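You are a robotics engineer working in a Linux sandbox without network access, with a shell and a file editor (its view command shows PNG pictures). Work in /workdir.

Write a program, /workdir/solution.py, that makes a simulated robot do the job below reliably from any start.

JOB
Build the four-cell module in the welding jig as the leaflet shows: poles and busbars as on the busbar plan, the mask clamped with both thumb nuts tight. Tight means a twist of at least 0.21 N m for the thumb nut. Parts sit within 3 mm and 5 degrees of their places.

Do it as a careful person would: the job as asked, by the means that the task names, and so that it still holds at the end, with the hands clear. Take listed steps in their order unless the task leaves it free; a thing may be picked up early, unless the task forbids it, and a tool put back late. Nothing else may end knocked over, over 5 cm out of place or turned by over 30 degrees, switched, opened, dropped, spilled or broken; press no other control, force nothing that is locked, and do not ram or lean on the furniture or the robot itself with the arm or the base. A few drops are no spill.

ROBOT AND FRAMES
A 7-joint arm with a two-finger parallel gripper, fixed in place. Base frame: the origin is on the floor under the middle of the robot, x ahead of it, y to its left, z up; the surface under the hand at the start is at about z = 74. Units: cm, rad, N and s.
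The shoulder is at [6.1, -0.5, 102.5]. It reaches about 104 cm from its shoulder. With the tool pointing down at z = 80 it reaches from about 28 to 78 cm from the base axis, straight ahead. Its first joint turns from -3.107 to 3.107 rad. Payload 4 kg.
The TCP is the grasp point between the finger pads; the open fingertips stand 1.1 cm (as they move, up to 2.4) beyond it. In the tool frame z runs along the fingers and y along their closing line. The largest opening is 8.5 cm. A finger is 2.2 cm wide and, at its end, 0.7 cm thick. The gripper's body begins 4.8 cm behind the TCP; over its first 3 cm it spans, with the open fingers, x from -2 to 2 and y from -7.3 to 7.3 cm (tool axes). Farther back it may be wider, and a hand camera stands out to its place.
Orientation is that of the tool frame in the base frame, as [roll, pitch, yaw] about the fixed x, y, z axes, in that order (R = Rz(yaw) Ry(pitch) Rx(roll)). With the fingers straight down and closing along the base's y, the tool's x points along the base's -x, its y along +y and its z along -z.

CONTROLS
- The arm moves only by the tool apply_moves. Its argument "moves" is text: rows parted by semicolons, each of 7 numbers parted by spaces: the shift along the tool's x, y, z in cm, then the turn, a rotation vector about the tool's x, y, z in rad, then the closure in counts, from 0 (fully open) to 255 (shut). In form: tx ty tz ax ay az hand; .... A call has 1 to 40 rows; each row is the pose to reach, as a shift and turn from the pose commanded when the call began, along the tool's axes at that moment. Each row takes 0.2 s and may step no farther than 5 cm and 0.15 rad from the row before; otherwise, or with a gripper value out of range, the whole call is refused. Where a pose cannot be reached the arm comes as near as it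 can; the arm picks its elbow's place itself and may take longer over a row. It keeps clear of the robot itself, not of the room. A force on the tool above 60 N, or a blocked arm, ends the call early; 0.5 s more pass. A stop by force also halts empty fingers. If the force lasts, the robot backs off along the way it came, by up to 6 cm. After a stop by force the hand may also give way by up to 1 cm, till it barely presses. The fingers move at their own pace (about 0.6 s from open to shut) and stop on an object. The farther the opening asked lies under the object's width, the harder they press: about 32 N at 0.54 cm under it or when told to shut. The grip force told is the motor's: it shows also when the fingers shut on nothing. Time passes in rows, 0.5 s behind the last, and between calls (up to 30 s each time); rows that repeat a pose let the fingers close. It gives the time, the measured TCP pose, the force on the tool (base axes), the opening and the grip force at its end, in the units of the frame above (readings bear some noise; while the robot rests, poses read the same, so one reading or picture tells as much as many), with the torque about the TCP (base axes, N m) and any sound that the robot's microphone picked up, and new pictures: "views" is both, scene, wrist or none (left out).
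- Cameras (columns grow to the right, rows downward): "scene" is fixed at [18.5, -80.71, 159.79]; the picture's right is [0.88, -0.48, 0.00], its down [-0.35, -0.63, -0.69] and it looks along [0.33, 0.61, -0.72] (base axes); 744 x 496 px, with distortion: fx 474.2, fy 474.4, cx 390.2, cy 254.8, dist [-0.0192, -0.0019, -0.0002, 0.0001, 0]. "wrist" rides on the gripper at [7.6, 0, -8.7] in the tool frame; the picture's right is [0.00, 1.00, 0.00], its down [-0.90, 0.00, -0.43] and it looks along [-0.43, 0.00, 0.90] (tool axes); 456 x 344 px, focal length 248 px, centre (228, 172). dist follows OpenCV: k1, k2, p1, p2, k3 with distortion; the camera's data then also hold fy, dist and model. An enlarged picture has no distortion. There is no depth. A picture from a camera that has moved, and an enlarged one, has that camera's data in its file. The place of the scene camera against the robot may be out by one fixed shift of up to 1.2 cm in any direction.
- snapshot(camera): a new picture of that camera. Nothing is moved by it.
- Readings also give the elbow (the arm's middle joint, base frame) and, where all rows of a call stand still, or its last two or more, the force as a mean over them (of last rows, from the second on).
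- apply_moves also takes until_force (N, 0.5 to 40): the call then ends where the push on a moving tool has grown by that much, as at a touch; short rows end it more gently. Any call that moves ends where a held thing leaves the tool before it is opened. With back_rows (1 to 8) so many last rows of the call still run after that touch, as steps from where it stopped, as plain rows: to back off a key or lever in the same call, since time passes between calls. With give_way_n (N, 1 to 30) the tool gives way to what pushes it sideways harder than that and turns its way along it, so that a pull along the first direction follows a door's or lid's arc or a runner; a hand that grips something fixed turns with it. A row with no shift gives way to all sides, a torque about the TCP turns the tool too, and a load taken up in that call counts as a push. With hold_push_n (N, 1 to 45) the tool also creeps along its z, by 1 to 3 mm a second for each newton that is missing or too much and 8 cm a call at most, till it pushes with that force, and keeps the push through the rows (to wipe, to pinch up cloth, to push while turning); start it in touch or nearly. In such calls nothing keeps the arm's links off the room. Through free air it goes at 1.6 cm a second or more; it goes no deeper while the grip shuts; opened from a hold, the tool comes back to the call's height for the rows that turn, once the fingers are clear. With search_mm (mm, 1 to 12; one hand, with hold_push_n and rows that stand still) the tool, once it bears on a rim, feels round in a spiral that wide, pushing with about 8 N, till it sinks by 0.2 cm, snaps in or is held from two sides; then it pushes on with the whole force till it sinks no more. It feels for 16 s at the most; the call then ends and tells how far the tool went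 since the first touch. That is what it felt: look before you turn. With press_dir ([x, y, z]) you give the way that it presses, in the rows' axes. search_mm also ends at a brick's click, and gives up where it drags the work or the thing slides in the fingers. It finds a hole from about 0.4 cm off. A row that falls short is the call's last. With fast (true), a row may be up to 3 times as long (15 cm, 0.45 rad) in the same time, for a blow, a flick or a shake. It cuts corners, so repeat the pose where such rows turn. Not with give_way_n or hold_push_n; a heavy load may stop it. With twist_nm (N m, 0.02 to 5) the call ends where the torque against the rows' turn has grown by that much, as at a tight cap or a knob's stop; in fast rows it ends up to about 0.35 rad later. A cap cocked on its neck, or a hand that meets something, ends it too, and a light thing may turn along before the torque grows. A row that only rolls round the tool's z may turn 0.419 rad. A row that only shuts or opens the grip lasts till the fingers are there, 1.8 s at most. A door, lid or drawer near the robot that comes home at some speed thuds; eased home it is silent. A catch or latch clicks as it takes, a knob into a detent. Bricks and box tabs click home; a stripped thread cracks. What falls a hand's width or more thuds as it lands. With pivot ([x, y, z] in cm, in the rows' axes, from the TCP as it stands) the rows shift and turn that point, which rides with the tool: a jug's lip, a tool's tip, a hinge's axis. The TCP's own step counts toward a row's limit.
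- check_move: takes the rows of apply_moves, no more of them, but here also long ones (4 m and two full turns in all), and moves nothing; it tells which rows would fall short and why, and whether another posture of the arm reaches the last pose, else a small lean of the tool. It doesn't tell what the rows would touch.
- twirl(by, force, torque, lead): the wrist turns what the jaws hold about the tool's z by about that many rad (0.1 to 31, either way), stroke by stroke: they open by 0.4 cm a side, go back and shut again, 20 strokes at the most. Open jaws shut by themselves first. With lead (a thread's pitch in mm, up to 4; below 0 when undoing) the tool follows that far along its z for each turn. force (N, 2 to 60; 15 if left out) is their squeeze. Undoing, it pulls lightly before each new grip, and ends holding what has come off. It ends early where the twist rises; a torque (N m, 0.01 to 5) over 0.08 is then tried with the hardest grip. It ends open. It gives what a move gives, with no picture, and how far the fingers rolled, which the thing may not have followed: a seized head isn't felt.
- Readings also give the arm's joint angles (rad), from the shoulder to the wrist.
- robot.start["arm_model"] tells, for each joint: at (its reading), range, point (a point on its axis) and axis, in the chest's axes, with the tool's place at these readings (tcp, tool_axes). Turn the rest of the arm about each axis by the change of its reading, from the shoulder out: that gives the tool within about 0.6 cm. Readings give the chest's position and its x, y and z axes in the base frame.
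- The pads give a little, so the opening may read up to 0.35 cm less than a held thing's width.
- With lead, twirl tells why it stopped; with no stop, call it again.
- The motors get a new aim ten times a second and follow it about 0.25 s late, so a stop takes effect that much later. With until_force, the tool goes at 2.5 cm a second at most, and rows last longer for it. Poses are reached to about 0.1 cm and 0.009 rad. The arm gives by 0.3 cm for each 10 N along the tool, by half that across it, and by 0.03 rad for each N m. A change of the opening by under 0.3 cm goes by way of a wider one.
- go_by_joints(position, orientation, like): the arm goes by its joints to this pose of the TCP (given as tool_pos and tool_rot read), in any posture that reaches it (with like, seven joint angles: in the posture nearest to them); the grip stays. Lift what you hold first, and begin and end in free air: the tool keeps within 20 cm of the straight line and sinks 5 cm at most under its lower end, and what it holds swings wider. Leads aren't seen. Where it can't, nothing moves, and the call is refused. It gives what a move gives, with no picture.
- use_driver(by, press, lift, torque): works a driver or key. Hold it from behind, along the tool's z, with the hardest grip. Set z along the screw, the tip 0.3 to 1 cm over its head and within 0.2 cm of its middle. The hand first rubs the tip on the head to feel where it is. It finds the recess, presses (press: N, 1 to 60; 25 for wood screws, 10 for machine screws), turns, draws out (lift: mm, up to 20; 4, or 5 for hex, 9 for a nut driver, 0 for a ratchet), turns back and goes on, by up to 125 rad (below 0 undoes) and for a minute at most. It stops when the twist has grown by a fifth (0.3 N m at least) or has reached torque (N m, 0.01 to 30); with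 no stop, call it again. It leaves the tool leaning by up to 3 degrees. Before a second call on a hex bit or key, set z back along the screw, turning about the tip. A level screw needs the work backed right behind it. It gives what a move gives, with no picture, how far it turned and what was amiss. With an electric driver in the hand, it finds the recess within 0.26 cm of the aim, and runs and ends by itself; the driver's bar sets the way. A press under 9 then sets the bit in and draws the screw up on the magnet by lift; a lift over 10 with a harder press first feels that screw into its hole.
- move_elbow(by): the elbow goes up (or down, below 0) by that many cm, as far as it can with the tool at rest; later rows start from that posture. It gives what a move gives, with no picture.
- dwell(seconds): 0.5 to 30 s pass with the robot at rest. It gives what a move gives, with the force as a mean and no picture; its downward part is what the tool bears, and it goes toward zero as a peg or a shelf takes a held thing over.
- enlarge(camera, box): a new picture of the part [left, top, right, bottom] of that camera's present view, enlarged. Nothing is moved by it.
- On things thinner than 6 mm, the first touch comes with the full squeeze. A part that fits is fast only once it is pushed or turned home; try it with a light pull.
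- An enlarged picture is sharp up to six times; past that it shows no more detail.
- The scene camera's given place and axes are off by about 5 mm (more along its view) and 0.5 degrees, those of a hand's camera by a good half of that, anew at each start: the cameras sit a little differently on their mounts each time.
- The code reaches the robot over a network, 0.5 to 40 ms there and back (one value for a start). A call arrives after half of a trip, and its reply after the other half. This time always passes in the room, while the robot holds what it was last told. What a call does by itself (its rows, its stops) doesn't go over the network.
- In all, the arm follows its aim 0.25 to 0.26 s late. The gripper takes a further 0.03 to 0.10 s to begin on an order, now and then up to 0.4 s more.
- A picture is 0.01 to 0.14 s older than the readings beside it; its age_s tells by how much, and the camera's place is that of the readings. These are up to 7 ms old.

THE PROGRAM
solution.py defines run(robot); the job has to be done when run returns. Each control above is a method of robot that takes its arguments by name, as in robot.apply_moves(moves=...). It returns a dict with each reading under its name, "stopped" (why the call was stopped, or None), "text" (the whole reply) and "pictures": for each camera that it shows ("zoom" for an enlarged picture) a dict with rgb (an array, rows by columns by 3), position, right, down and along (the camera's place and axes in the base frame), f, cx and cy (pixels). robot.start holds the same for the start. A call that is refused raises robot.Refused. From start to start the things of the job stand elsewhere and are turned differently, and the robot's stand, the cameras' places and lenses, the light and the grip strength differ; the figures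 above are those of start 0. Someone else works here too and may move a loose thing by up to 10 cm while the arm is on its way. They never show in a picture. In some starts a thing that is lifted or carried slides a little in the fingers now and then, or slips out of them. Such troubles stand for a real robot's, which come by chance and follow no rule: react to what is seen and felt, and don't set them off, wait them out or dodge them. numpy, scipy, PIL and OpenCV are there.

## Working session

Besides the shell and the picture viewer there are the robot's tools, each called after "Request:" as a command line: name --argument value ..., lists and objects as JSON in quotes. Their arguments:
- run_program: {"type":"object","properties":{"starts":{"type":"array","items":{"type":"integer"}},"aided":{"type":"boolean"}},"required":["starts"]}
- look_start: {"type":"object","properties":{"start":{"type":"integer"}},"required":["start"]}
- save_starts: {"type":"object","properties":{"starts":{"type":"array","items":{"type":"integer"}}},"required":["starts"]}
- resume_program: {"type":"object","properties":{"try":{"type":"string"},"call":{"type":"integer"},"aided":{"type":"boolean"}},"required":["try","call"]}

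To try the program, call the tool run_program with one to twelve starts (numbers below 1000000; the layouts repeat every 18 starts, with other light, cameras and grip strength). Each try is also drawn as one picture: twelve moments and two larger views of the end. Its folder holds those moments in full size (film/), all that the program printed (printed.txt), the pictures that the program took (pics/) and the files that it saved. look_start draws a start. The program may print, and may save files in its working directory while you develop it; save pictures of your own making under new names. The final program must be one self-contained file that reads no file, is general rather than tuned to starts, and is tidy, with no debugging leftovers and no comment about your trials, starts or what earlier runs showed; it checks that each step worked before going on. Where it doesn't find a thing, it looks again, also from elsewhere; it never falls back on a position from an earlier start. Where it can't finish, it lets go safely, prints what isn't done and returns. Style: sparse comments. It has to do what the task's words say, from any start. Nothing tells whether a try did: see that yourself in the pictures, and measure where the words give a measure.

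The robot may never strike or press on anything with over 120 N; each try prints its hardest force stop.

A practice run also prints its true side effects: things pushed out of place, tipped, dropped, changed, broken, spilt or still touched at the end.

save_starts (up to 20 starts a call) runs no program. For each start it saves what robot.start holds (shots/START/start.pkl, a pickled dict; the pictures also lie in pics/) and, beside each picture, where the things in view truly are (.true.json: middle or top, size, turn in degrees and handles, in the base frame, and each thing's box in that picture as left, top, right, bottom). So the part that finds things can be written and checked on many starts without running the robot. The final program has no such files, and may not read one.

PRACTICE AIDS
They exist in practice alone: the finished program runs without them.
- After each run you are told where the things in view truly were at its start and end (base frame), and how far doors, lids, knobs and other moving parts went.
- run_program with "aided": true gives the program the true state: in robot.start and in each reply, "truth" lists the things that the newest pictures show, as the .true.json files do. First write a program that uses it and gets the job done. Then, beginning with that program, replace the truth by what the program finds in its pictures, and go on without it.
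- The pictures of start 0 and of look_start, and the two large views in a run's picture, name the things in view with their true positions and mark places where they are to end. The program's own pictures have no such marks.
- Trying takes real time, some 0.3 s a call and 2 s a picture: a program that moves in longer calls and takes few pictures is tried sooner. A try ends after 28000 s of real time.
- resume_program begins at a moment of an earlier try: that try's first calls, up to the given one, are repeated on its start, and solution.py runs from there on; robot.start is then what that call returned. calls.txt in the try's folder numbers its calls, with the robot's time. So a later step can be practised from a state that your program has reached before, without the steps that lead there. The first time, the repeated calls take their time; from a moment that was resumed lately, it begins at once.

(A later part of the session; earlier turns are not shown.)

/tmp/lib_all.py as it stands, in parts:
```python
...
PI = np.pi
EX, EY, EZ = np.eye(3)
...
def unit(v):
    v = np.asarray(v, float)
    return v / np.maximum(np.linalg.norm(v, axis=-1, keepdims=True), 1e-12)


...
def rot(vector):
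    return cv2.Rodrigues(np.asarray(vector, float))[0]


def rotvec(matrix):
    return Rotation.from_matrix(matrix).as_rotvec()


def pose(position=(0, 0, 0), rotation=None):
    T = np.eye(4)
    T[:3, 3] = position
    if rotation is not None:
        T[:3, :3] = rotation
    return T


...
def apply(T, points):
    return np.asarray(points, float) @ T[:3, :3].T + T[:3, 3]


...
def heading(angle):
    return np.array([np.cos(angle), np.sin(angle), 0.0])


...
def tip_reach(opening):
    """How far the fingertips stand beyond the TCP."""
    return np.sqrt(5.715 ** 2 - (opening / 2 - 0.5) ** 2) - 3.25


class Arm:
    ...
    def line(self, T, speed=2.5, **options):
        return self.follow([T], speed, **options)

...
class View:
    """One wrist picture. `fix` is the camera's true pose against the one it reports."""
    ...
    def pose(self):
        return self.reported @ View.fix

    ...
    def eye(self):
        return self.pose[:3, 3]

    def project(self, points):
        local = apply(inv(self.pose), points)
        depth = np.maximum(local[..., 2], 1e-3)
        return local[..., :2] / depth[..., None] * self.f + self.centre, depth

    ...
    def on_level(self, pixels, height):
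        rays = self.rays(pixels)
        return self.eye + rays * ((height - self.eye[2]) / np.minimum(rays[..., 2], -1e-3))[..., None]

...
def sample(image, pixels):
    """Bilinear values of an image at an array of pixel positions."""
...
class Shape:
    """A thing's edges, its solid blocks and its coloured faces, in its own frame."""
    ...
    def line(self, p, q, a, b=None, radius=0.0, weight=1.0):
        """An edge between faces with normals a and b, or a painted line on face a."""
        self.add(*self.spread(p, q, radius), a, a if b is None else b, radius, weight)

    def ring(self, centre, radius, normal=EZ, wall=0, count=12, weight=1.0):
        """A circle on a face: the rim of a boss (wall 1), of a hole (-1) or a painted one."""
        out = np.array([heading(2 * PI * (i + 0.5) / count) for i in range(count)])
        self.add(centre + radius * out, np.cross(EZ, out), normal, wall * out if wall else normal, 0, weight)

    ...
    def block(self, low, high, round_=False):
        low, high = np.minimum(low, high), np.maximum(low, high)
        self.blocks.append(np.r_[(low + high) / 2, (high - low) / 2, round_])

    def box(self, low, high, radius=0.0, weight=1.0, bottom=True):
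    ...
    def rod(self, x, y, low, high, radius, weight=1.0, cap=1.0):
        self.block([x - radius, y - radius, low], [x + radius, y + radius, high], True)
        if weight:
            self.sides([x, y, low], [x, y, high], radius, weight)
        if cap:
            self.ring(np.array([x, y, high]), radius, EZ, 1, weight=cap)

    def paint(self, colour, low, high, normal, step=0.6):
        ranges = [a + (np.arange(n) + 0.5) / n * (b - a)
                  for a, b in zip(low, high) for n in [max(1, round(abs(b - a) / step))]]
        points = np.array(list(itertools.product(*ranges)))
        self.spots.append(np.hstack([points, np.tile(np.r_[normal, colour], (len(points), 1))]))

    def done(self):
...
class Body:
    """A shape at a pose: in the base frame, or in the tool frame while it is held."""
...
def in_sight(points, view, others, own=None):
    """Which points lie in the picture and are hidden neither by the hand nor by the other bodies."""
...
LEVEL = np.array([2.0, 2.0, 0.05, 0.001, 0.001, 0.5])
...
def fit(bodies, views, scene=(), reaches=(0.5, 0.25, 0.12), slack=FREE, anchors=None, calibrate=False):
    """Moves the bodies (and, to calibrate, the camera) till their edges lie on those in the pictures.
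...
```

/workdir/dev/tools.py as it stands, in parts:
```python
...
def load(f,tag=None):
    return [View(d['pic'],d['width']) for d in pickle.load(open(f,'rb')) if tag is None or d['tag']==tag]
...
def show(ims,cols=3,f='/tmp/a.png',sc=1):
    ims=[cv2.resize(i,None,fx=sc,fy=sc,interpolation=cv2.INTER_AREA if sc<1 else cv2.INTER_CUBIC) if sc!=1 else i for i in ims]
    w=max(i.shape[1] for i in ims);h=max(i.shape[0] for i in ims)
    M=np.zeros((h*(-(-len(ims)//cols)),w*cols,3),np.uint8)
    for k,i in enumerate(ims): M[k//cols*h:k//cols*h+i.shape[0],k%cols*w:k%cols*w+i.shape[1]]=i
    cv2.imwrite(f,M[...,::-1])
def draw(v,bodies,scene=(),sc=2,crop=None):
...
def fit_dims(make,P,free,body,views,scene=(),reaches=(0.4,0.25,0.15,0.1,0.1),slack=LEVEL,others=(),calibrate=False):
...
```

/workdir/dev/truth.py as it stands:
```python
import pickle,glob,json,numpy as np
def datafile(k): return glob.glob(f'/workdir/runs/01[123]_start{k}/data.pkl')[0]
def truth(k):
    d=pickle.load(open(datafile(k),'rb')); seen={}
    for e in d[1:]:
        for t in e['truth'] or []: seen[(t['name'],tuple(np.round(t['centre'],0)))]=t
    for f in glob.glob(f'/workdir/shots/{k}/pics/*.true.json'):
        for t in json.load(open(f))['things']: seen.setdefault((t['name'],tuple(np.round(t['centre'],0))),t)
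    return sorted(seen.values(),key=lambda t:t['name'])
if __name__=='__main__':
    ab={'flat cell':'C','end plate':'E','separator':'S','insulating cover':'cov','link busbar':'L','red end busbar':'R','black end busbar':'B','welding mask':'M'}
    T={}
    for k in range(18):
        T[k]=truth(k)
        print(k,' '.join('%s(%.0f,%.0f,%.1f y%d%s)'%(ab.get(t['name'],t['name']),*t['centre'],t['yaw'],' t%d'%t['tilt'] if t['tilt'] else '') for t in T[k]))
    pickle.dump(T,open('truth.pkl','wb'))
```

View /tmp/a.png

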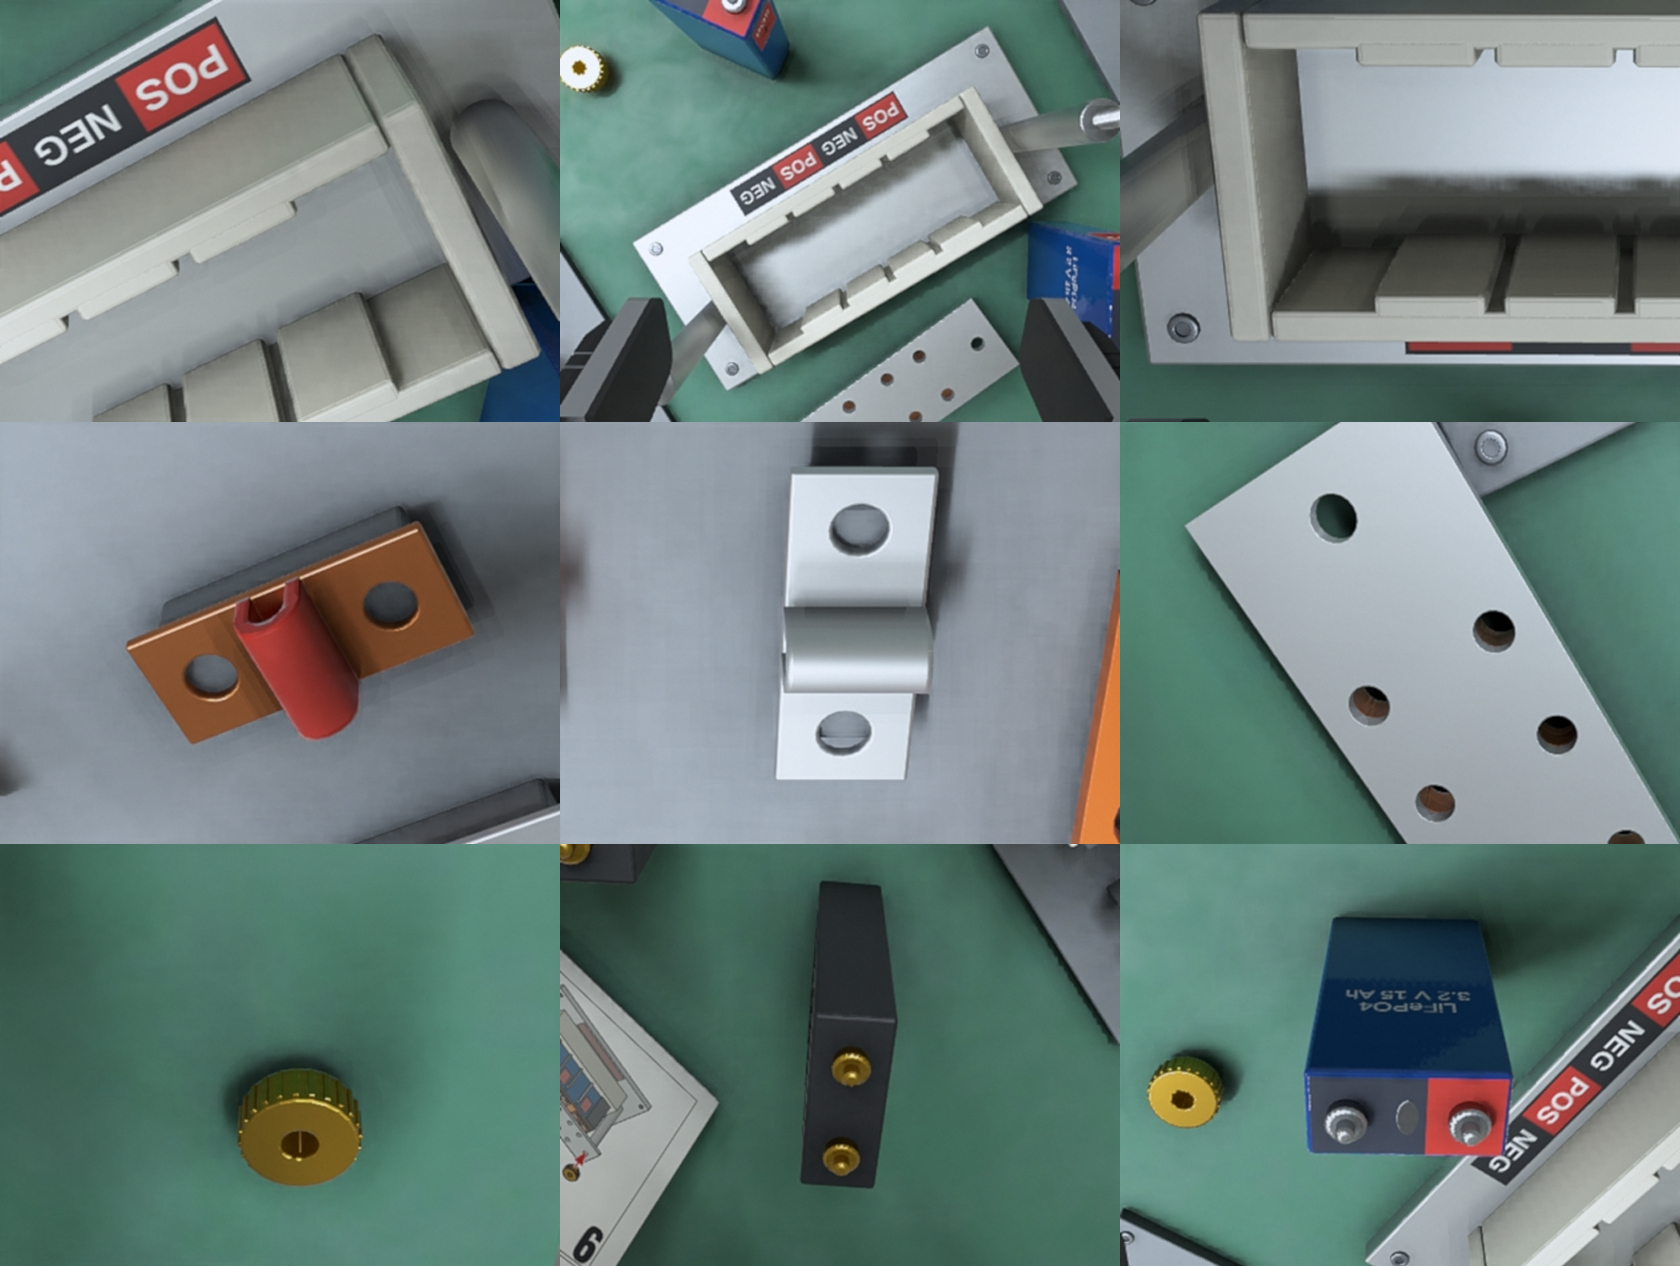

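```bash
cd /workdir/dev; cat > d_shapes.py <<'E'


# ---------------------------------------------------------------- the things

GREEN, BLUE, RED, BLACK, CREAM, ORANGE, METAL, BRASS, COPPER, WHITE, HOLE = range(11)
CELL_SEATS = (4.62, 1.54, -1.54, -4.62)
PLATE_SEATS = (7.22, -7.22)
SLOT_SEATS = (3.08, 0.0, -3.08)
POST_SEATS = (10.76, -10.76)
POLE_ROW = 1.6
WALL_TOP, STACK_TOP, BOSS_TOP, PIN_TOP, STUD_TOP = 4.44, 11.0, 11.4, 12.0, 15.3


def hand_shape(opening, known={}):
    key = round(opening, 1)
    if key not in known:
        shape = Shape("hand")
        tip, y = tip_reach(key), key / 2
        for s in (1, -1):
            shape.block([-1.1, s * y, tip - 3.8], [1.1, s * (y + 0.7), tip])
            shape.block([-0.8, s * y, tip - 3.8], [0.8, s * (y + 1.4), tip - 0.7])
            shape.block([-1.6, s * (y + 0.2), tip - 7], [1.6, s * (y + 3.0), tip - 3.8])
        span = 6.3 + 0.14 * key
        shape.block([-2, -span, -9.6], [2, span, -4.8])
        shape.block([-3.8, -4.2, -20], [3.8, 4.2, -7.8])
        shape.block([-5.7, -1.6, -12.4], [-3.7, 1.6, -8.5])
        known[key] = shape.done()
    return known[key]


def jig_shape():
    s = Shape("jig", 0.5)
    s.box([-6.7, -13.4, -1.2], [5.0, 13.4, 0], 0.05, 0.5, bottom=False)
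    s.paint(METAL, [-6, 10, 0], [4.5, 13, 0], EZ, 1.5)
    s.paint(METAL, [-6, -13, 0], [4.5, -10, 0], EZ, 1.5)
    s.paint(METAL, [-1.5, -7, 0], [1.5, 7, 0], EZ, 1.5)
    for x in (-6.34, -4.39):
        s.line([x, -6.16, 0], [x, 6.16, 0], EZ, weight=0.5)
    for y in (-6.16, 6.16):
        s.line([-6.34, y, 0], [-4.39, y, 0], EZ, weight=0.5)
    for k, y in enumerate(CELL_SEATS):
        s.paint(BLACK if k % 2 else RED, [-6.1, y - 1.3, 0], [-4.6, y + 1.3, 0], EZ)
    for k in (1, -1):
        s.block([k * 3.17, -9.43, 0], [k * 3.97, 9.43, WALL_TOP])
        s.block([-3.17, k * 8.49, 0], [3.17, k * 9.43, WALL_TOP])
        s.paint(CREAM, [k * 3.5, -9, WALL_TOP], [k * 3.5, 9, WALL_TOP], EZ, 1)
        s.paint(CREAM, [-3, k * 8.96, WALL_TOP], [3, k * 8.96, WALL_TOP], EZ, 1)
        s.line([k * 3.97, -9.43, WALL_TOP], [k * 3.97, 9.43, WALL_TOP], EZ, k * EX, 0.1)
        s.line([-3.97, k * 9.43, WALL_TOP], [3.97, k * 9.43, WALL_TOP], EZ, k * EY, 0.1)
        s.line([-3.17, k * 8.49, WALL_TOP], [3.17, k * 8.49, WALL_TOP], EZ, -k * EY, 0.1)
        for m in (1, -1):
            s.line([k * 3.97, m * 9.43, 0], [k * 3.97, m * 9.43, WALL_TOP], k * EX, m * EY, 0.1)
            s.line([k * 3.17, m * 5.95, WALL_TOP], [k * 3.17, m * 8.49, WALL_TOP], EZ, -k * EX, 0.1)
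            for near, far in ((0.22, 2.86), (3.3, 5.95)):
                s.block([k * 2.77, m * near, 0], [k * 3.17, m * far, WALL_TOP])
                s.line([k * 2.77, m * near, WALL_TOP], [k * 2.77, m * far, WALL_TOP], EZ, -k * EX, 0.08)
                s.line([k * 2.77, m * near, 0], [k * 2.77, m * near, WALL_TOP], -k * EX, -m * EY, 0.06, 0.5)
                s.line([k * 2.77, m * far, 0], [k * 2.77, m * far, WALL_TOP], -k * EX, m * EY, 0.06, 0.5)
        s.rod(0, k * POST_SEATS[0], 0, 12.5, 0.88, 0.7)
        s.rod(0, k * POST_SEATS[0], 12.5, STUD_TOP, 0.375)
    return s.done()


def rack_shape():
    s = Shape("rack", 1.0)
    s.box([-11, -11.5, -0.8], [11, 11.5, 0], 0.05, bottom=False)
    s.paint(METAL, [-10.5, -11, 0], [10.5, 11, 0], EZ, 2.5)
    pockets = [(-6, y, 1.42) for y in (-7.5, -2.5, 2.5, 7.5)] + [(6, y, 1.27) for y in (3.5, 8.5)]
    for x, y, half in pockets + [(6, y, 0.2) for y in (-1.3, -5.1, -8.9)]:
        for k in (1, -1):
            s.box([x - 2.38, y + k * half, 0], [x + 2.38, y + k * (half + 0.5), 2.2], 0.05, 0.2, bottom=False)
    return s.done()


PEDESTALS = ((-4, 7.5), (-4, 0), (-4, -7.5), (-9, 7.5), (-9, 0))


def tray_shape():
    s = Shape("tray", 1.0)
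    s.box([-13.5, -12.5, -0.8], [13.5, 12.5, 0], 0.05, bottom=False)
    s.paint(METAL, [-13, -12, 0], [13, 12, 0], EZ, 2.5)
    for x, y in PEDESTALS:
        s.block([x - 0.7, y - 1.8, 0], [x + 0.7, y + 1.8, 1.0])
    return s.done()


def sign_shape(name, width, height):
    """A board that leans back; its frame lies at the middle of its lower edge, z along its face's normal."""
    s = Shape(name, 1.5)
    s.box([0, -width / 2, -0.3], [height, width / 2, 0], bottom=False)
    s.paint(WHITE, [0, -width / 2, 0], [height, width / 2, 0], EZ, 3)
    return s.done()


def upright_shape(name, thickness, width, height, colour, radius):
    s = Shape(name)
    x, y = thickness / 2, width / 2
    s.box([-x, -y, 0], [x, y, height], radius)
    for k in (1, -1):
        s.paint(colour, [k * x, 0.2 - y, 0.2], [k * x, y - 0.2, height - 0.2], k * EX, 1.8)
        if thickness > 1:
            s.paint(colour, [0.2 - x, k * y, 0.2], [x - 0.2, k * y, height - 2], k * EY, 1.3)
            s.rod(0, k * POLE_ROW, height, BOSS_TOP, 0.54, 0, 0.5)
            s.rod(0, k * POLE_ROW, BOSS_TOP, PIN_TOP, 0.25, 0.5, 0)
    return s


def cell_shape():
    s = upright_shape("cell", 2.7, 5.4, STACK_TOP, BLUE, 0.17)
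    s.line([-1.23, 0.48, STACK_TOP], [1.23, 0.48, STACK_TOP], EZ)
    s.paint(BLUE, [-1.1, -2.5, 0], [1.1, 2.5, 0], -EZ, 1.3)
    for k in (1, -1):
        s.paint(RED, [k * 0.9, 0.6, STACK_TOP], [k * 0.9, 2.5, STACK_TOP], EZ)
    s.paint(RED, [-0.7, 2.7, 9.7], [0.7, 2.7, 10.5], EY)
    return s.done()


def plate_shape():
    s = upright_shape("end plate", 2.4, 6.2, STACK_TOP, BLACK, 0.12)
    s.paint(BLACK, [-1, -2.9, 0], [1, 2.9, 0], -EZ, 1.3)
    s.paint(BLACK, [-1, -0.8, STACK_TOP], [1, 0.8, STACK_TOP], EZ, 0.9)
    for k, normal in itertools.product((1, -1), (EZ, EX, -EX)):
        s.paint(BRASS, [0, k * POLE_ROW - 0.3, 11.35], [0, k * POLE_ROW + 0.3, 11.35], normal, 0.3)
    return s.done()


def separator_shape():
    return upright_shape("separator", 0.3, 6.2, 9.8, CREAM, 0.03).done()


def pole_places():
    return [np.array([x, y, 0]) for x in CELL_SEATS + PLATE_SEATS for y in (POLE_ROW, -POLE_ROW)]


def cover_shape():
    s = Shape("cover")
    s.box([-8.4, -2.7, 0], [8.4, 2.7, 0.4], 0.02)
    for z, normal in ((0.4, EZ), (0, -EZ)):
        for place in pole_places():
            s.ring(place + z * EZ, 0.65, normal, -1, 8)
        s.paint(ORANGE, [-8.4, -0.6, z], [8.4, 0.6, z], normal, 0.8)
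        for y in (-2.45, 2.45):
            s.paint(ORANGE, [-8.4, y, z], [8.4, y, z], normal, 1.5)
    return s.done()


def mask_shape():
    s = Shape("mask")
    s.box([-12.2, -2.7, 1.3], [12.2, 2.7, 1.9], 0.02)
    s.block([-7.8, -2.15, 0], [7.8, 2.15, 1.3])
    for place in pole_places():
        s.ring(place + 1.9 * EZ, 0.4, EZ, -1, 8)
        s.paint(HOLE, place + 1.9 * EZ, place + 1.9 * EZ, EZ)
    for x in POST_SEATS:
        s.ring(np.array([x, 0, 1.9]), 0.43, EZ, -1, 10)
    for k in (1, -1):
        s.paint(METAL, [0, -0.8, 1.9], [k * 9.6, 0.8, 1.9], EZ, 1.6)
        s.paint(METAL, [k * 8.5, -2.7, 1.9], [k * 12.2, 2.7, 1.9], EZ, 2.4)
    return s.done()


def busbar_shape(name, length, span, colour, sleeve):
    s = Shape(name, 0.25)
    s.box([-length / 2, -0.9, 0], [length / 2, 0.9, 0.15], 0.02)
    s.block([-0.445, -0.9, 0.15], [0.445, 0.9, 1.1])
    for k in (1, -1):
        for z, normal in ((0.15, EZ), (0, -EZ)):
            s.ring(np.array([k * span, 0, z]), 0.36, normal, -1, 10)
            for y in (-0.62, 0.62):
                s.paint(colour, [k * 0.6, y, z], [k * length / 2, y, z], normal, 0.5)
        s.line([k * 0.445, -0.9, 1.13], [k * 0.445, 0.9, 1.13], EZ, k * EX, 0.44)
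        s.paint(sleeve, [k * 0.445, -0.8, 0.3], [k * 0.445, 0.8, 0.8], k * EX, 0.4)
        arch = [(0.445, 0.15), (0.445, 0.69), (0.36, 0.95), (0.15, 1.11), (-0.15, 1.11), (-0.36, 0.95),
                (-0.445, 0.69), (-0.445, 0.15)]
        for (x0, z0), (x1, z1) in zip(arch, arch[1:]):
            s.line([x0, k * 0.9, z0], [x1, k * 0.9, z1], k * EY, unit([z1 - z0, 0, x0 - x1]), weight=0.7)
    s.paint(sleeve, [-0.3, -0.8, 1.1], [0.3, 0.8, 1.1], EZ, 0.35)
    return s.done()


def nut_shape():
    s = Shape("thumb nut", 0.3)
    s.rod(0, 0, 0, 1.68, 1.36, 1, 0)
    for z, normal in ((1.68, EZ), (0, -EZ)):
        s.ring(z * EZ, 1.31, normal, 1, 24)
        s.ring(z * EZ, 0.42, normal, -1, 12)
        for k in range(8):
            s.paint(BRASS, 0.9 * heading(k * PI / 4) + z * EZ, 0.9 * heading(k * PI / 4) + z * EZ, normal)
    for k in range(8):
        out = heading(k * PI / 4)
        s.paint(BRASS, 1.36 * out + 0.85 * EZ, 1.36 * out + 0.85 * EZ, out)
    return s.done()


JIG, RACK, TRAY = jig_shape(), rack_shape(), tray_shape()
LEAFLET, PLAN = sign_shape("leaflet", 42, 30), sign_shape("plan", 30, 21.2)
CELL, PLATE, SEPARATOR = cell_shape(), plate_shape(), separator_shape()
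COVER, MASK, NUT = cover_shape(), mask_shape(), nut_shape()
LINK = busbar_shape("link busbar", 4.68, 1.54, METAL, METAL)
RED_BAR = busbar_shape("red end busbar", 4.15, 1.3, COPPER, RED)
BLACK_BAR = busbar_shape("black end busbar", 4.15, 1.3, COPPER, BLACK)
E
cat > /tmp/t.py <<'E'
import sys,time; sys.path.insert(0,'/workdir/dev')
from tools import *
View.fix=pickle.load(open('fix0.pkl','rb'))
Z=lambda d:rot(np.radians(d)*EZ)
ims=[]
jig=Body(JIG,pose([61,-6,75.2]))
vs=load('data0.pkl','jig'); t=time.time(); fit([jig],vs,calibrate=True); print(time.time()-t,jig.T[:3,3],np.degrees(rotvec(jig.T[:3,:3])),jig.score,View.fix[:3,3])
ims+=[draw(vs[0],[jig]),draw(vs[6],[jig])]
for tag,sh,p,yaw,sel in [('cell',CELL,[47,-6.4,74],125,2),('plate',PLATE,[76.7,25.6,74],-41,0),('bus',LINK,[53.5,-29,75.8],90,5),('bus',RED_BAR,[48.5,-29,75.8],90,2),('mask',MASK,[72.6,-14.2,74],-84,2),('nut',NUT,[43.5,-18,74],0,2),('tray',COVER,[59.5,-36.5,75.8],90,3)]:
    vs=load('data0.pkl',tag); b=Body(sh,pose(p,Z(yaw))); fit([b],vs,reaches=(.8,.4,.2,.12)); print(sh.name,b.T[:3,3],np.degrees(rotvec(b.T[:3,:3])),round(b.score,2))
    ims.append(draw(vs[sel],[b]))
show(ims,3,sc=.66)
E
python /tmp/t.py
```

```text
1.24399995803833 [61.042 -6.041 75.185] [-0.032 -0.042  0.119] 0.8148236090340113 [-0.183 -0.18  -0.374]
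cell [47.027 -6.516 73.959] [  0.121   0.594 124.115] 0.69
end plate [76.992 25.488 73.773] [ -0.416  -1.079 -40.864] 0.88
link busbar [ 53.553 -29.011  75.785] [ 0.756  0.807 90.05 ] 0.84
red end busbar [ 48.591 -29.022  75.772] [-0.64  -0.298 90.096] 0.84
mask [ 72.629 -14.238  73.952] [  0.335  -0.4   -84.349] 0.89
thumb nut [ 43.552 -18.743  74.368] [-36.81   -0.137  -0.408] 0.17
cover [ 59.556 -36.518  75.75 ] [ 0.396  0.399 90.126] 0.83
```

View /tmp/a.png

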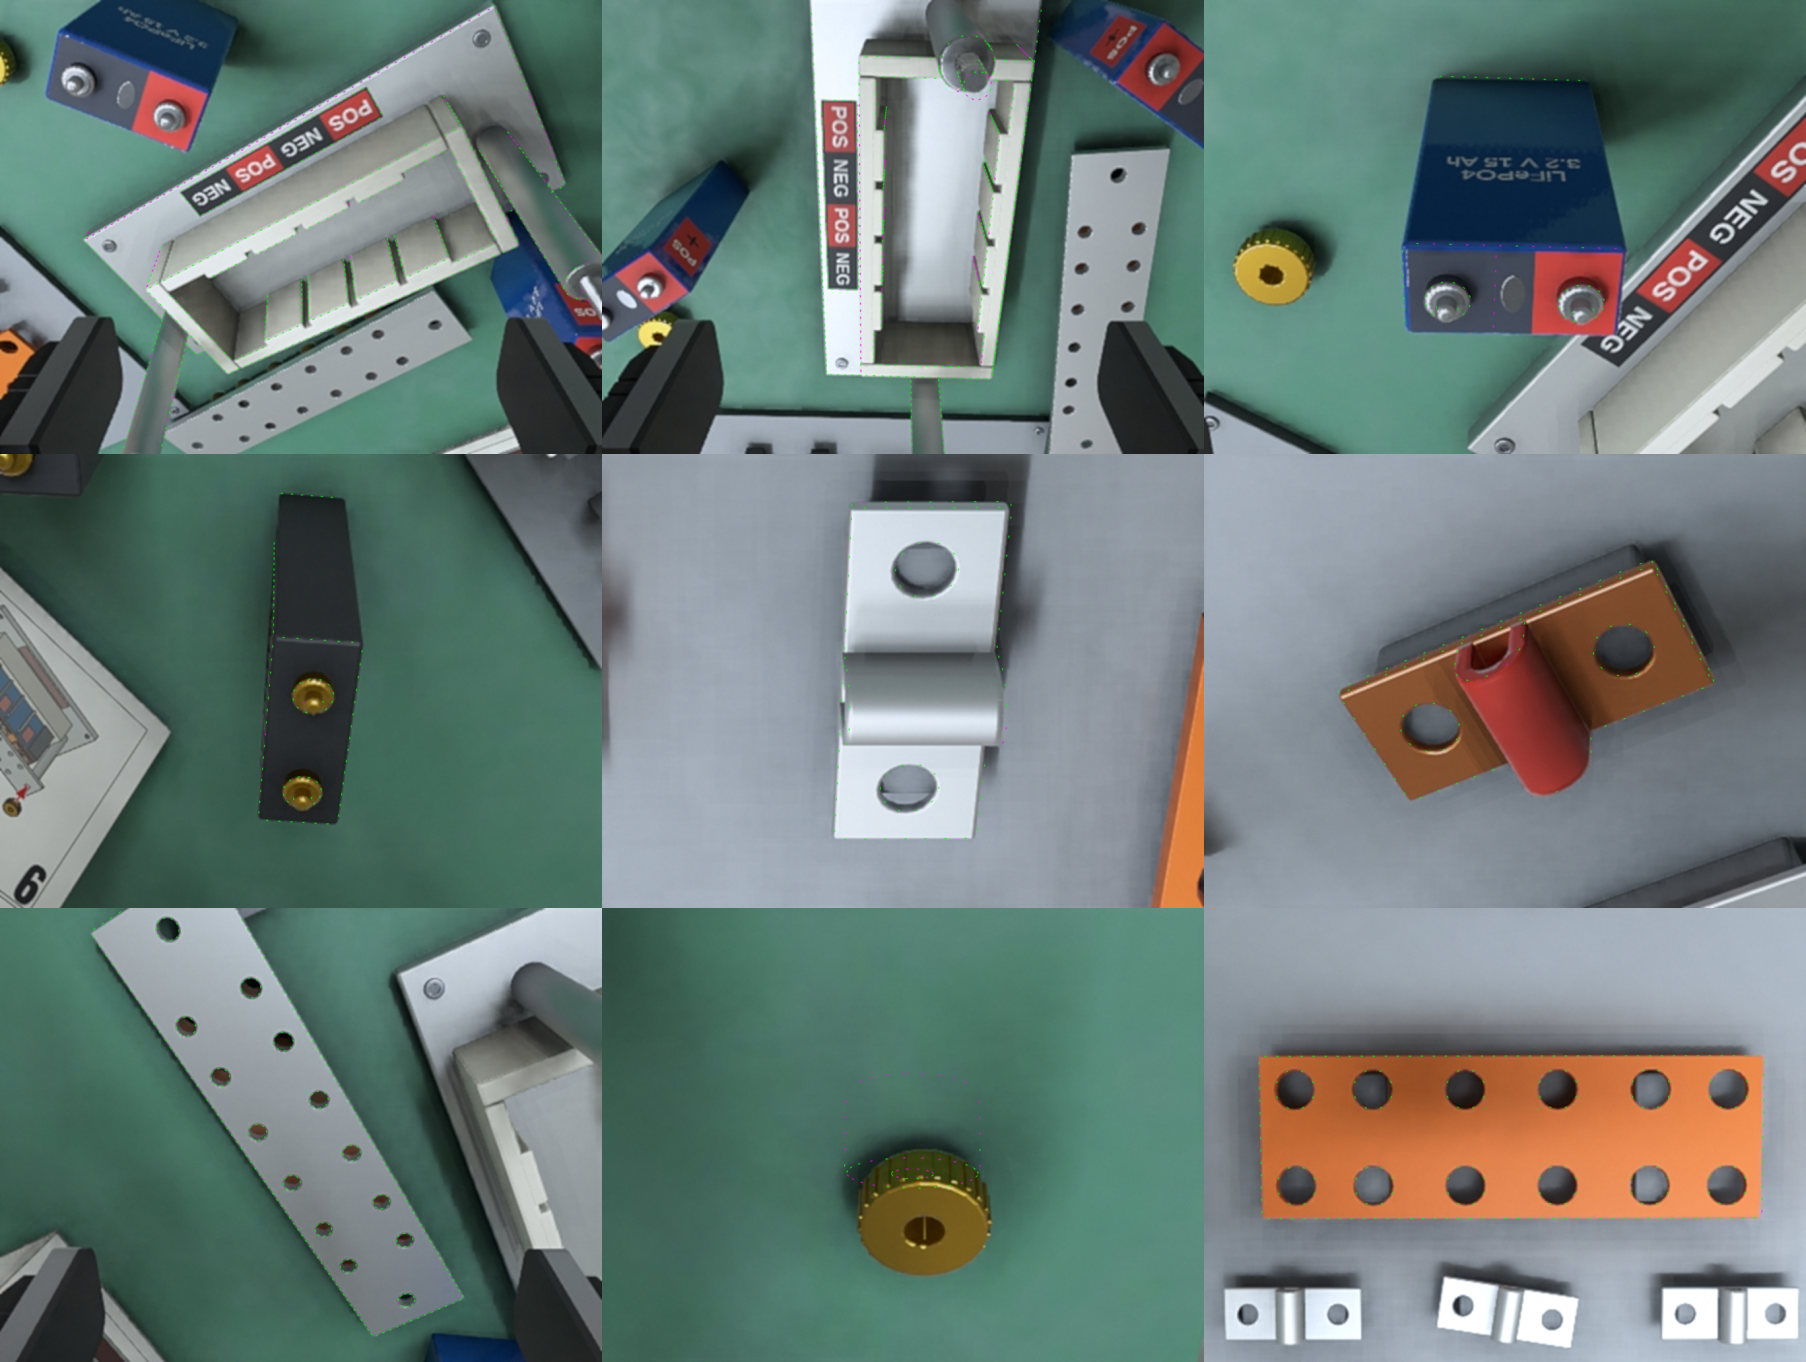

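```bash
cd /workdir/dev; cat > /tmp/t.py <<'E'
import sys,time; sys.path.insert(0,'/workdir/dev')
from tools import *
from truth import datafile
View.fix=pickle.load(open('fix0.pkl','rb'))
Z=lambda d:rot(np.radians(d)*EZ)
jig=Body(JIG,pose([61,-6,75.2]))
vs=load('data0.pkl','jig'); fit([jig],vs,calibrate=True)
def mk(top,r,sh):
    s=Shape('p',0.3)
    for k in (1,-1):
        s.rod(0,k*10.76,0,sh,.88,.7); s.rod(0,k*10.76,sh,top,r)
    return s.done()
b=Body(mk(14.9,.375,12.5),jig.T.copy()); fit_dims(mk,dict(top=14.9,r=.375,sh=12.5),['top','r','sh'],b,vs,[jig],slack=np.full(6,1e-3))
vs=load('data0.pkl','nut'); p=vs[2].on_level(np.array([243.,268.]),75.7); b=Body(NUT,pose([p[0],p[1],74])); fit([b],vs,slack=LEVEL); print(b.T[:3,3],b.score)
# colours
TR=pickle.load(open('truth.pkl','rb'))
SH={'flat cell':CELL,'end plate':PLATE,'separator':SEPARATOR,'insulating cover':COVER,'link busbar':LINK,'red end busbar':RED_BAR,'black end busbar':BLACK_BAR,'welding mask':MASK}
cols={}
for k in range(18):
    View.fix=np.eye(4); vs=load(datafile(k),'survey')
    s=[t for t in TR[k] if t['name']=='separator']; s=max(s,key=lambda t:t['centre'][1])['centre']
    J=np.array([s[0]-3.5,s[1]-28.7,75.2])
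    fx=[Body(JIG,pose(J)),Body(RACK,pose(J+[-2.5,30,-.4])),Body(TRAY,pose(J+[-3.5,-30.5,-.4]))]
    bs=[Body(SH[t['name']],pose([*t['centre'][:2],t['foot_top_z'][0]],Z(t['yaw']))) for t in TR[k] if t['name'] in SH and t['tilt']<3]
    fit(fx,vs,fx+bs,(1,.5,.25),LEVEL,calibrate=True)
    px=np.vstack([v.rgb[::4,::4].reshape(-1,3) for v in vs]).astype(float); g=px[(px[:,1]>px[:,0]*1.2)&(px[:,1]>px[:,2]*1.08)&(px[:,1]>40)]; g=np.median(g,0)
    print(k,np.round(J,1),fx[0].T[:3,3]-J,np.degrees(rotvec(fx[0].T[:3,:3]))[2].round(2),[round(f.score,2) for f in fx],View.fix[:3,3],g,(g/g[1]).round(2))
    for b in fx+bs:
        sp=b.shape.spots
        for v in vs:
            P=apply(b.T,sp[:,:3]); n=sp[:,3:6]@b.T[:3,:3].T; ok=np.sum(n*unit(v.eye-P),1)>.25
            if ok.any(): ok[ok]=in_sight(P[ok],v,fx+bs,b)
            c=sample(v.rgb,v.project(P[ok])[0])
            for cc,cl in zip(c,sp[ok,6]):
                if not(b.shape is CELL and cl==RED): cols.setdefault((b.shape.name,int(cl)),[]).append(cc/g*[80,118,98])
pickle.dump(cols,open('/tmp/cols.pkl','wb'))
for key,c in cols.items():
    c=np.array(c)+8; a=np.log(c[:,0]/c[:,1]); b=np.log(c[:,2]/c[:,1]); L=c.max(1)-8
    q=[5,25,50,75,95]; print(key,len(c),'a',np.percentile(a,q).round(2),'b',np.percentile(b,q).round(2),'L',np.percentile(L,q).round(0))
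E
python /tmp/t.py
```

```text
top=14.903(0.308), r=0.438(0.262), sh=12.494(0.047) | rms 0.022 n 82/145 [61.043 -6.042 75.185] [-0.035 -0.043  0.118]
[ 43.252 -15.222  73.996] 0.2095178672854372
0 [61.  -6.  75.2] [ 0.062 -0.061  0.017] -0.05 [np.float64(0.64), np.float64(0.75), np.float64(0.92)] [-0.162 -0.126 -0.503] [ 83. 129. 113.] [0.64 1.   0.88]
1 [ 61.  -11.   75.2] [0.026 0.04  0.019] 0.02 [np.float64(0.73), np.float64(0.8), np.float64(0.81)] [ 0.068 -0.13  -0.228] [64. 91. 77.] [0.7  1.   0.85]
2 [46.  -6.  75.2] [-0.029 -0.027  0.039] 0.01 [np.float64(0.7), np.float64(0.81), np.float64(0.89)] [-0.024  0.019  0.013] [ 78. 108.  86.] [0.72 1.   0.8 ]
3 [ 56.  -16.   75.2] [0.039 0.087 0.045] 0.04 [np.float64(0.7), np.float64(0.8), np.float64(0.89)] [ 0.123  0.109 -0.199] [ 77. 110.  93.] [0.7  1.   0.85]
4 [ 51.  -16.   75.2] [-0.076  0.077  0.048] 0.02 [np.float64(0.71), np.float64(0.81), np.float64(0.94)] [-0.199  0.08  -0.098] [ 72. 103.  86.] [0.7  1.   0.83]
5 [ 56.  -11.   75.2] [ 0.033 -0.061  0.031] -0.01 [np.float64(0.58), np.float64(0.73), np.float64(0.78)] [ 0.067  0.186 -0.384] [ 86. 126. 107.] [0.68 1.   0.85]
6 [56.  -6.  75.2] [-0.025 -0.073  0.044] -0.02 [np.float64(0.66), np.float64(0.79), np.float64(0.96)] [-0.036 -0.12   0.43 ] [ 97. 131. 104.] [0.74 1.   0.79]
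7 [56.  -6.  75.2] [ 0.117 -0.022  0.045] 0.03 [np.float64(0.68), np.float64(0.79), np.float64(0.94)] [-0.158 -0.126  0.067] [ 72. 100.  77.] [0.72 1.   0.77]
8 [61.  -1.  75.2] [-0.018 -0.001  0.033] -0.03 [np.float64(0.67), np.float64(0.7), np.float64(0.77)] [ 0.06   0.037 -0.057] [ 82. 112.  92.] [0.73 1.   0.82]
9 [56.  -6.  75.2] [-0.041 -0.073  0.016] -0.0 [np.float64(0.67), np.float64(0.78), np.float64(0.86)] [-0.182  0.206  0.023] [ 89. 130. 112.] [0.68 1.   0.86]
10 [61.  -6.  75.2] [-0.085  0.088  0.02 ] -0.01 [np.float64(0.67), np.float64(0.75), np.float64(0.81)] [-0.268  0.13  -0.421] [ 69. 103.  90.] [0.67 1.   0.87]
11 [61.  -6.  75.2] [-0.086  0.055  0.028] -0.01 [np.float64(0.68), np.float64(0.78), np.float64(0.94)] [0.276 0.283 0.507] [ 94. 136. 108.] [0.69 1.   0.79]
12 [51.  -1.  75.2] [-0.023  0.013  0.037] -0.02 [np.float64(0.68), np.float64(0.79), np.float64(0.86)] [ 0.259 -0.031 -0.192] [ 78. 121. 108.] [0.64 1.   0.89]
13 [ 56.  -16.   75.2] [-0.018  0.037  0.053] 0.02 [np.float64(0.71), np.float64(0.82), np.float64(0.93)] [0.009 0.094 0.331] [ 77. 111.  96.] [0.69 1.   0.86]
14 [46.  -1.  75.2] [-0.07  -0.069  0.039] 0.01 [np.float64(0.72), np.float64(0.77), np.float64(0.91)] [-0.09   0.026 -0.231] [ 68. 100.  85.] [0.68 1.   0.85]
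15 [ 56.  -11.   75.2] [-0.005 -0.012  0.03 ] -0.03 [np.float64(0.68), np.float64(0.81), np.float64(0.91)] [ 0.022 -0.068  0.023] [ 87.  130.5 112. ] [0.67 1.   0.86]
16 [61.  -1.  75.2] [0.061 0.033 0.043] -0.01 [np.float64(0.73), np.float64(0.81), np.float64(0.91)] [0.131 0.234 0.37 ] [ 77. 116. 102.] [0.66 1.   0.88]
17 [ 46.  -16.   75.2] [-0.021 -0.029  0.035] -0.01 [np.float64(0.71), np.float64(0.76), np.float64(0.76)] [ 0.027  0.249 -0.184] [65. 95. 82.] [0.68 1.   0.86]
('jig', 6) 3602 a [-0.03 -0.02 -0.01 -0.    0.01] b [-0.07 -0.05 -0.03 -0.02  0.  ] L [ 95. 131. 162. 195. 238.]
('jig', 2) 1730 a [0.28 0.38 0.43 0.48 0.58] b [-0.08 -0.06 -0.05 -0.05 -0.03] L [144. 172. 191. 206. 235.]
('jig', 3) 1721 a [-0.03 -0.02 -0.01  0.01  0.04] b [-0.04 -0.03 -0.02 -0.02 -0.  ] L [ 69.  97. 115. 139. 175.]
('jig', 4) 4871 a [-0.01  0.    0.01  0.02  0.03] b [-0.1  -0.09 -0.08 -0.07 -0.06] L [162. 195. 213. 226. 246.]
('rack', 6) 4698 a [-0.05 -0.04 -0.03 -0.02 -0.01] b [-0.02 -0.01  0.    0.01  0.02] L [ 43.  86. 112. 127. 142.]
('tray', 6) 6155 a [-0.04 -0.03 -0.02 -0.01  0.02] b [-0.02 -0.    0.    0.01  0.02] L [106. 140. 156. 167. 181.]
('black end busbar', 8) 881 a [0.06 0.22 0.31 0.37 0.43] b [-0.39 -0.32 -0.26 -0.21 -0.1 ] L [ 93. 152. 197. 229. 261.]
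('black end busbar', 3) 985 a [0.02 0.1  0.17 0.26 0.56] b [-0.48 -0.18 -0.09 -0.05 -0.  ] L [ 39.  59.  85. 113. 147.]
('end plate', 3) 3786 a [-0.25 -0.11 -0.07 -0.03 -0.  ] b [-0.14 -0.08 -0.04 -0.01  0.01] L [17. 25. 31. 37. 56.]
('cell', 1) 5335 a [-1.07 -0.86 -0.72 -0.54  0.21] b [0.09 0.29 0.41 0.51 0.6 ] L [ 40.  59.  76.  95. 114.]
('cover', 5) 3898 a [0.41 0.49 0.55 0.6  0.66] b [-0.9  -0.74 -0.58 -0.43 -0.3 ] L [182. 203. 217. 232. 249.]
('link busbar', 6) 5806 a [-0.04 -0.02 -0.01 -0.    0.03] b [-0.05 -0.03 -0.02 -0.01  0.02] L [ 97. 152. 191. 221. 262.]
('red end busbar', 8) 854 a [0.04 0.22 0.32 0.39 0.48] b [-0.39 -0.32 -0.26 -0.2  -0.1 ] L [ 95. 135. 198. 233. 270.]
('red end busbar', 2) 950 a [0.4  0.56 0.73 0.89 1.03] b [-0.55 -0.22 -0.14 -0.11 -0.06] L [ 91. 160. 191. 209. 235.]
('separator', 4) 2148 a [-0.02 -0.    0.01  0.02  0.03] b [-0.16 -0.14 -0.11 -0.1  -0.08] L [ 71.  92. 117. 151. 168.]
('mask', 10) 660 a [-0.03  0.02  0.07  0.17  0.3 ] b [-0.22 -0.11 -0.06 -0.03  0.03] L [26. 50. 65. 78. 99.]
('mask', 6) 1088 a [-0.06 -0.02 -0.01  0.    0.01] b [-0.04 -0.03 -0.02 -0.01  0.02] L [139. 151. 168. 203. 271.]
```

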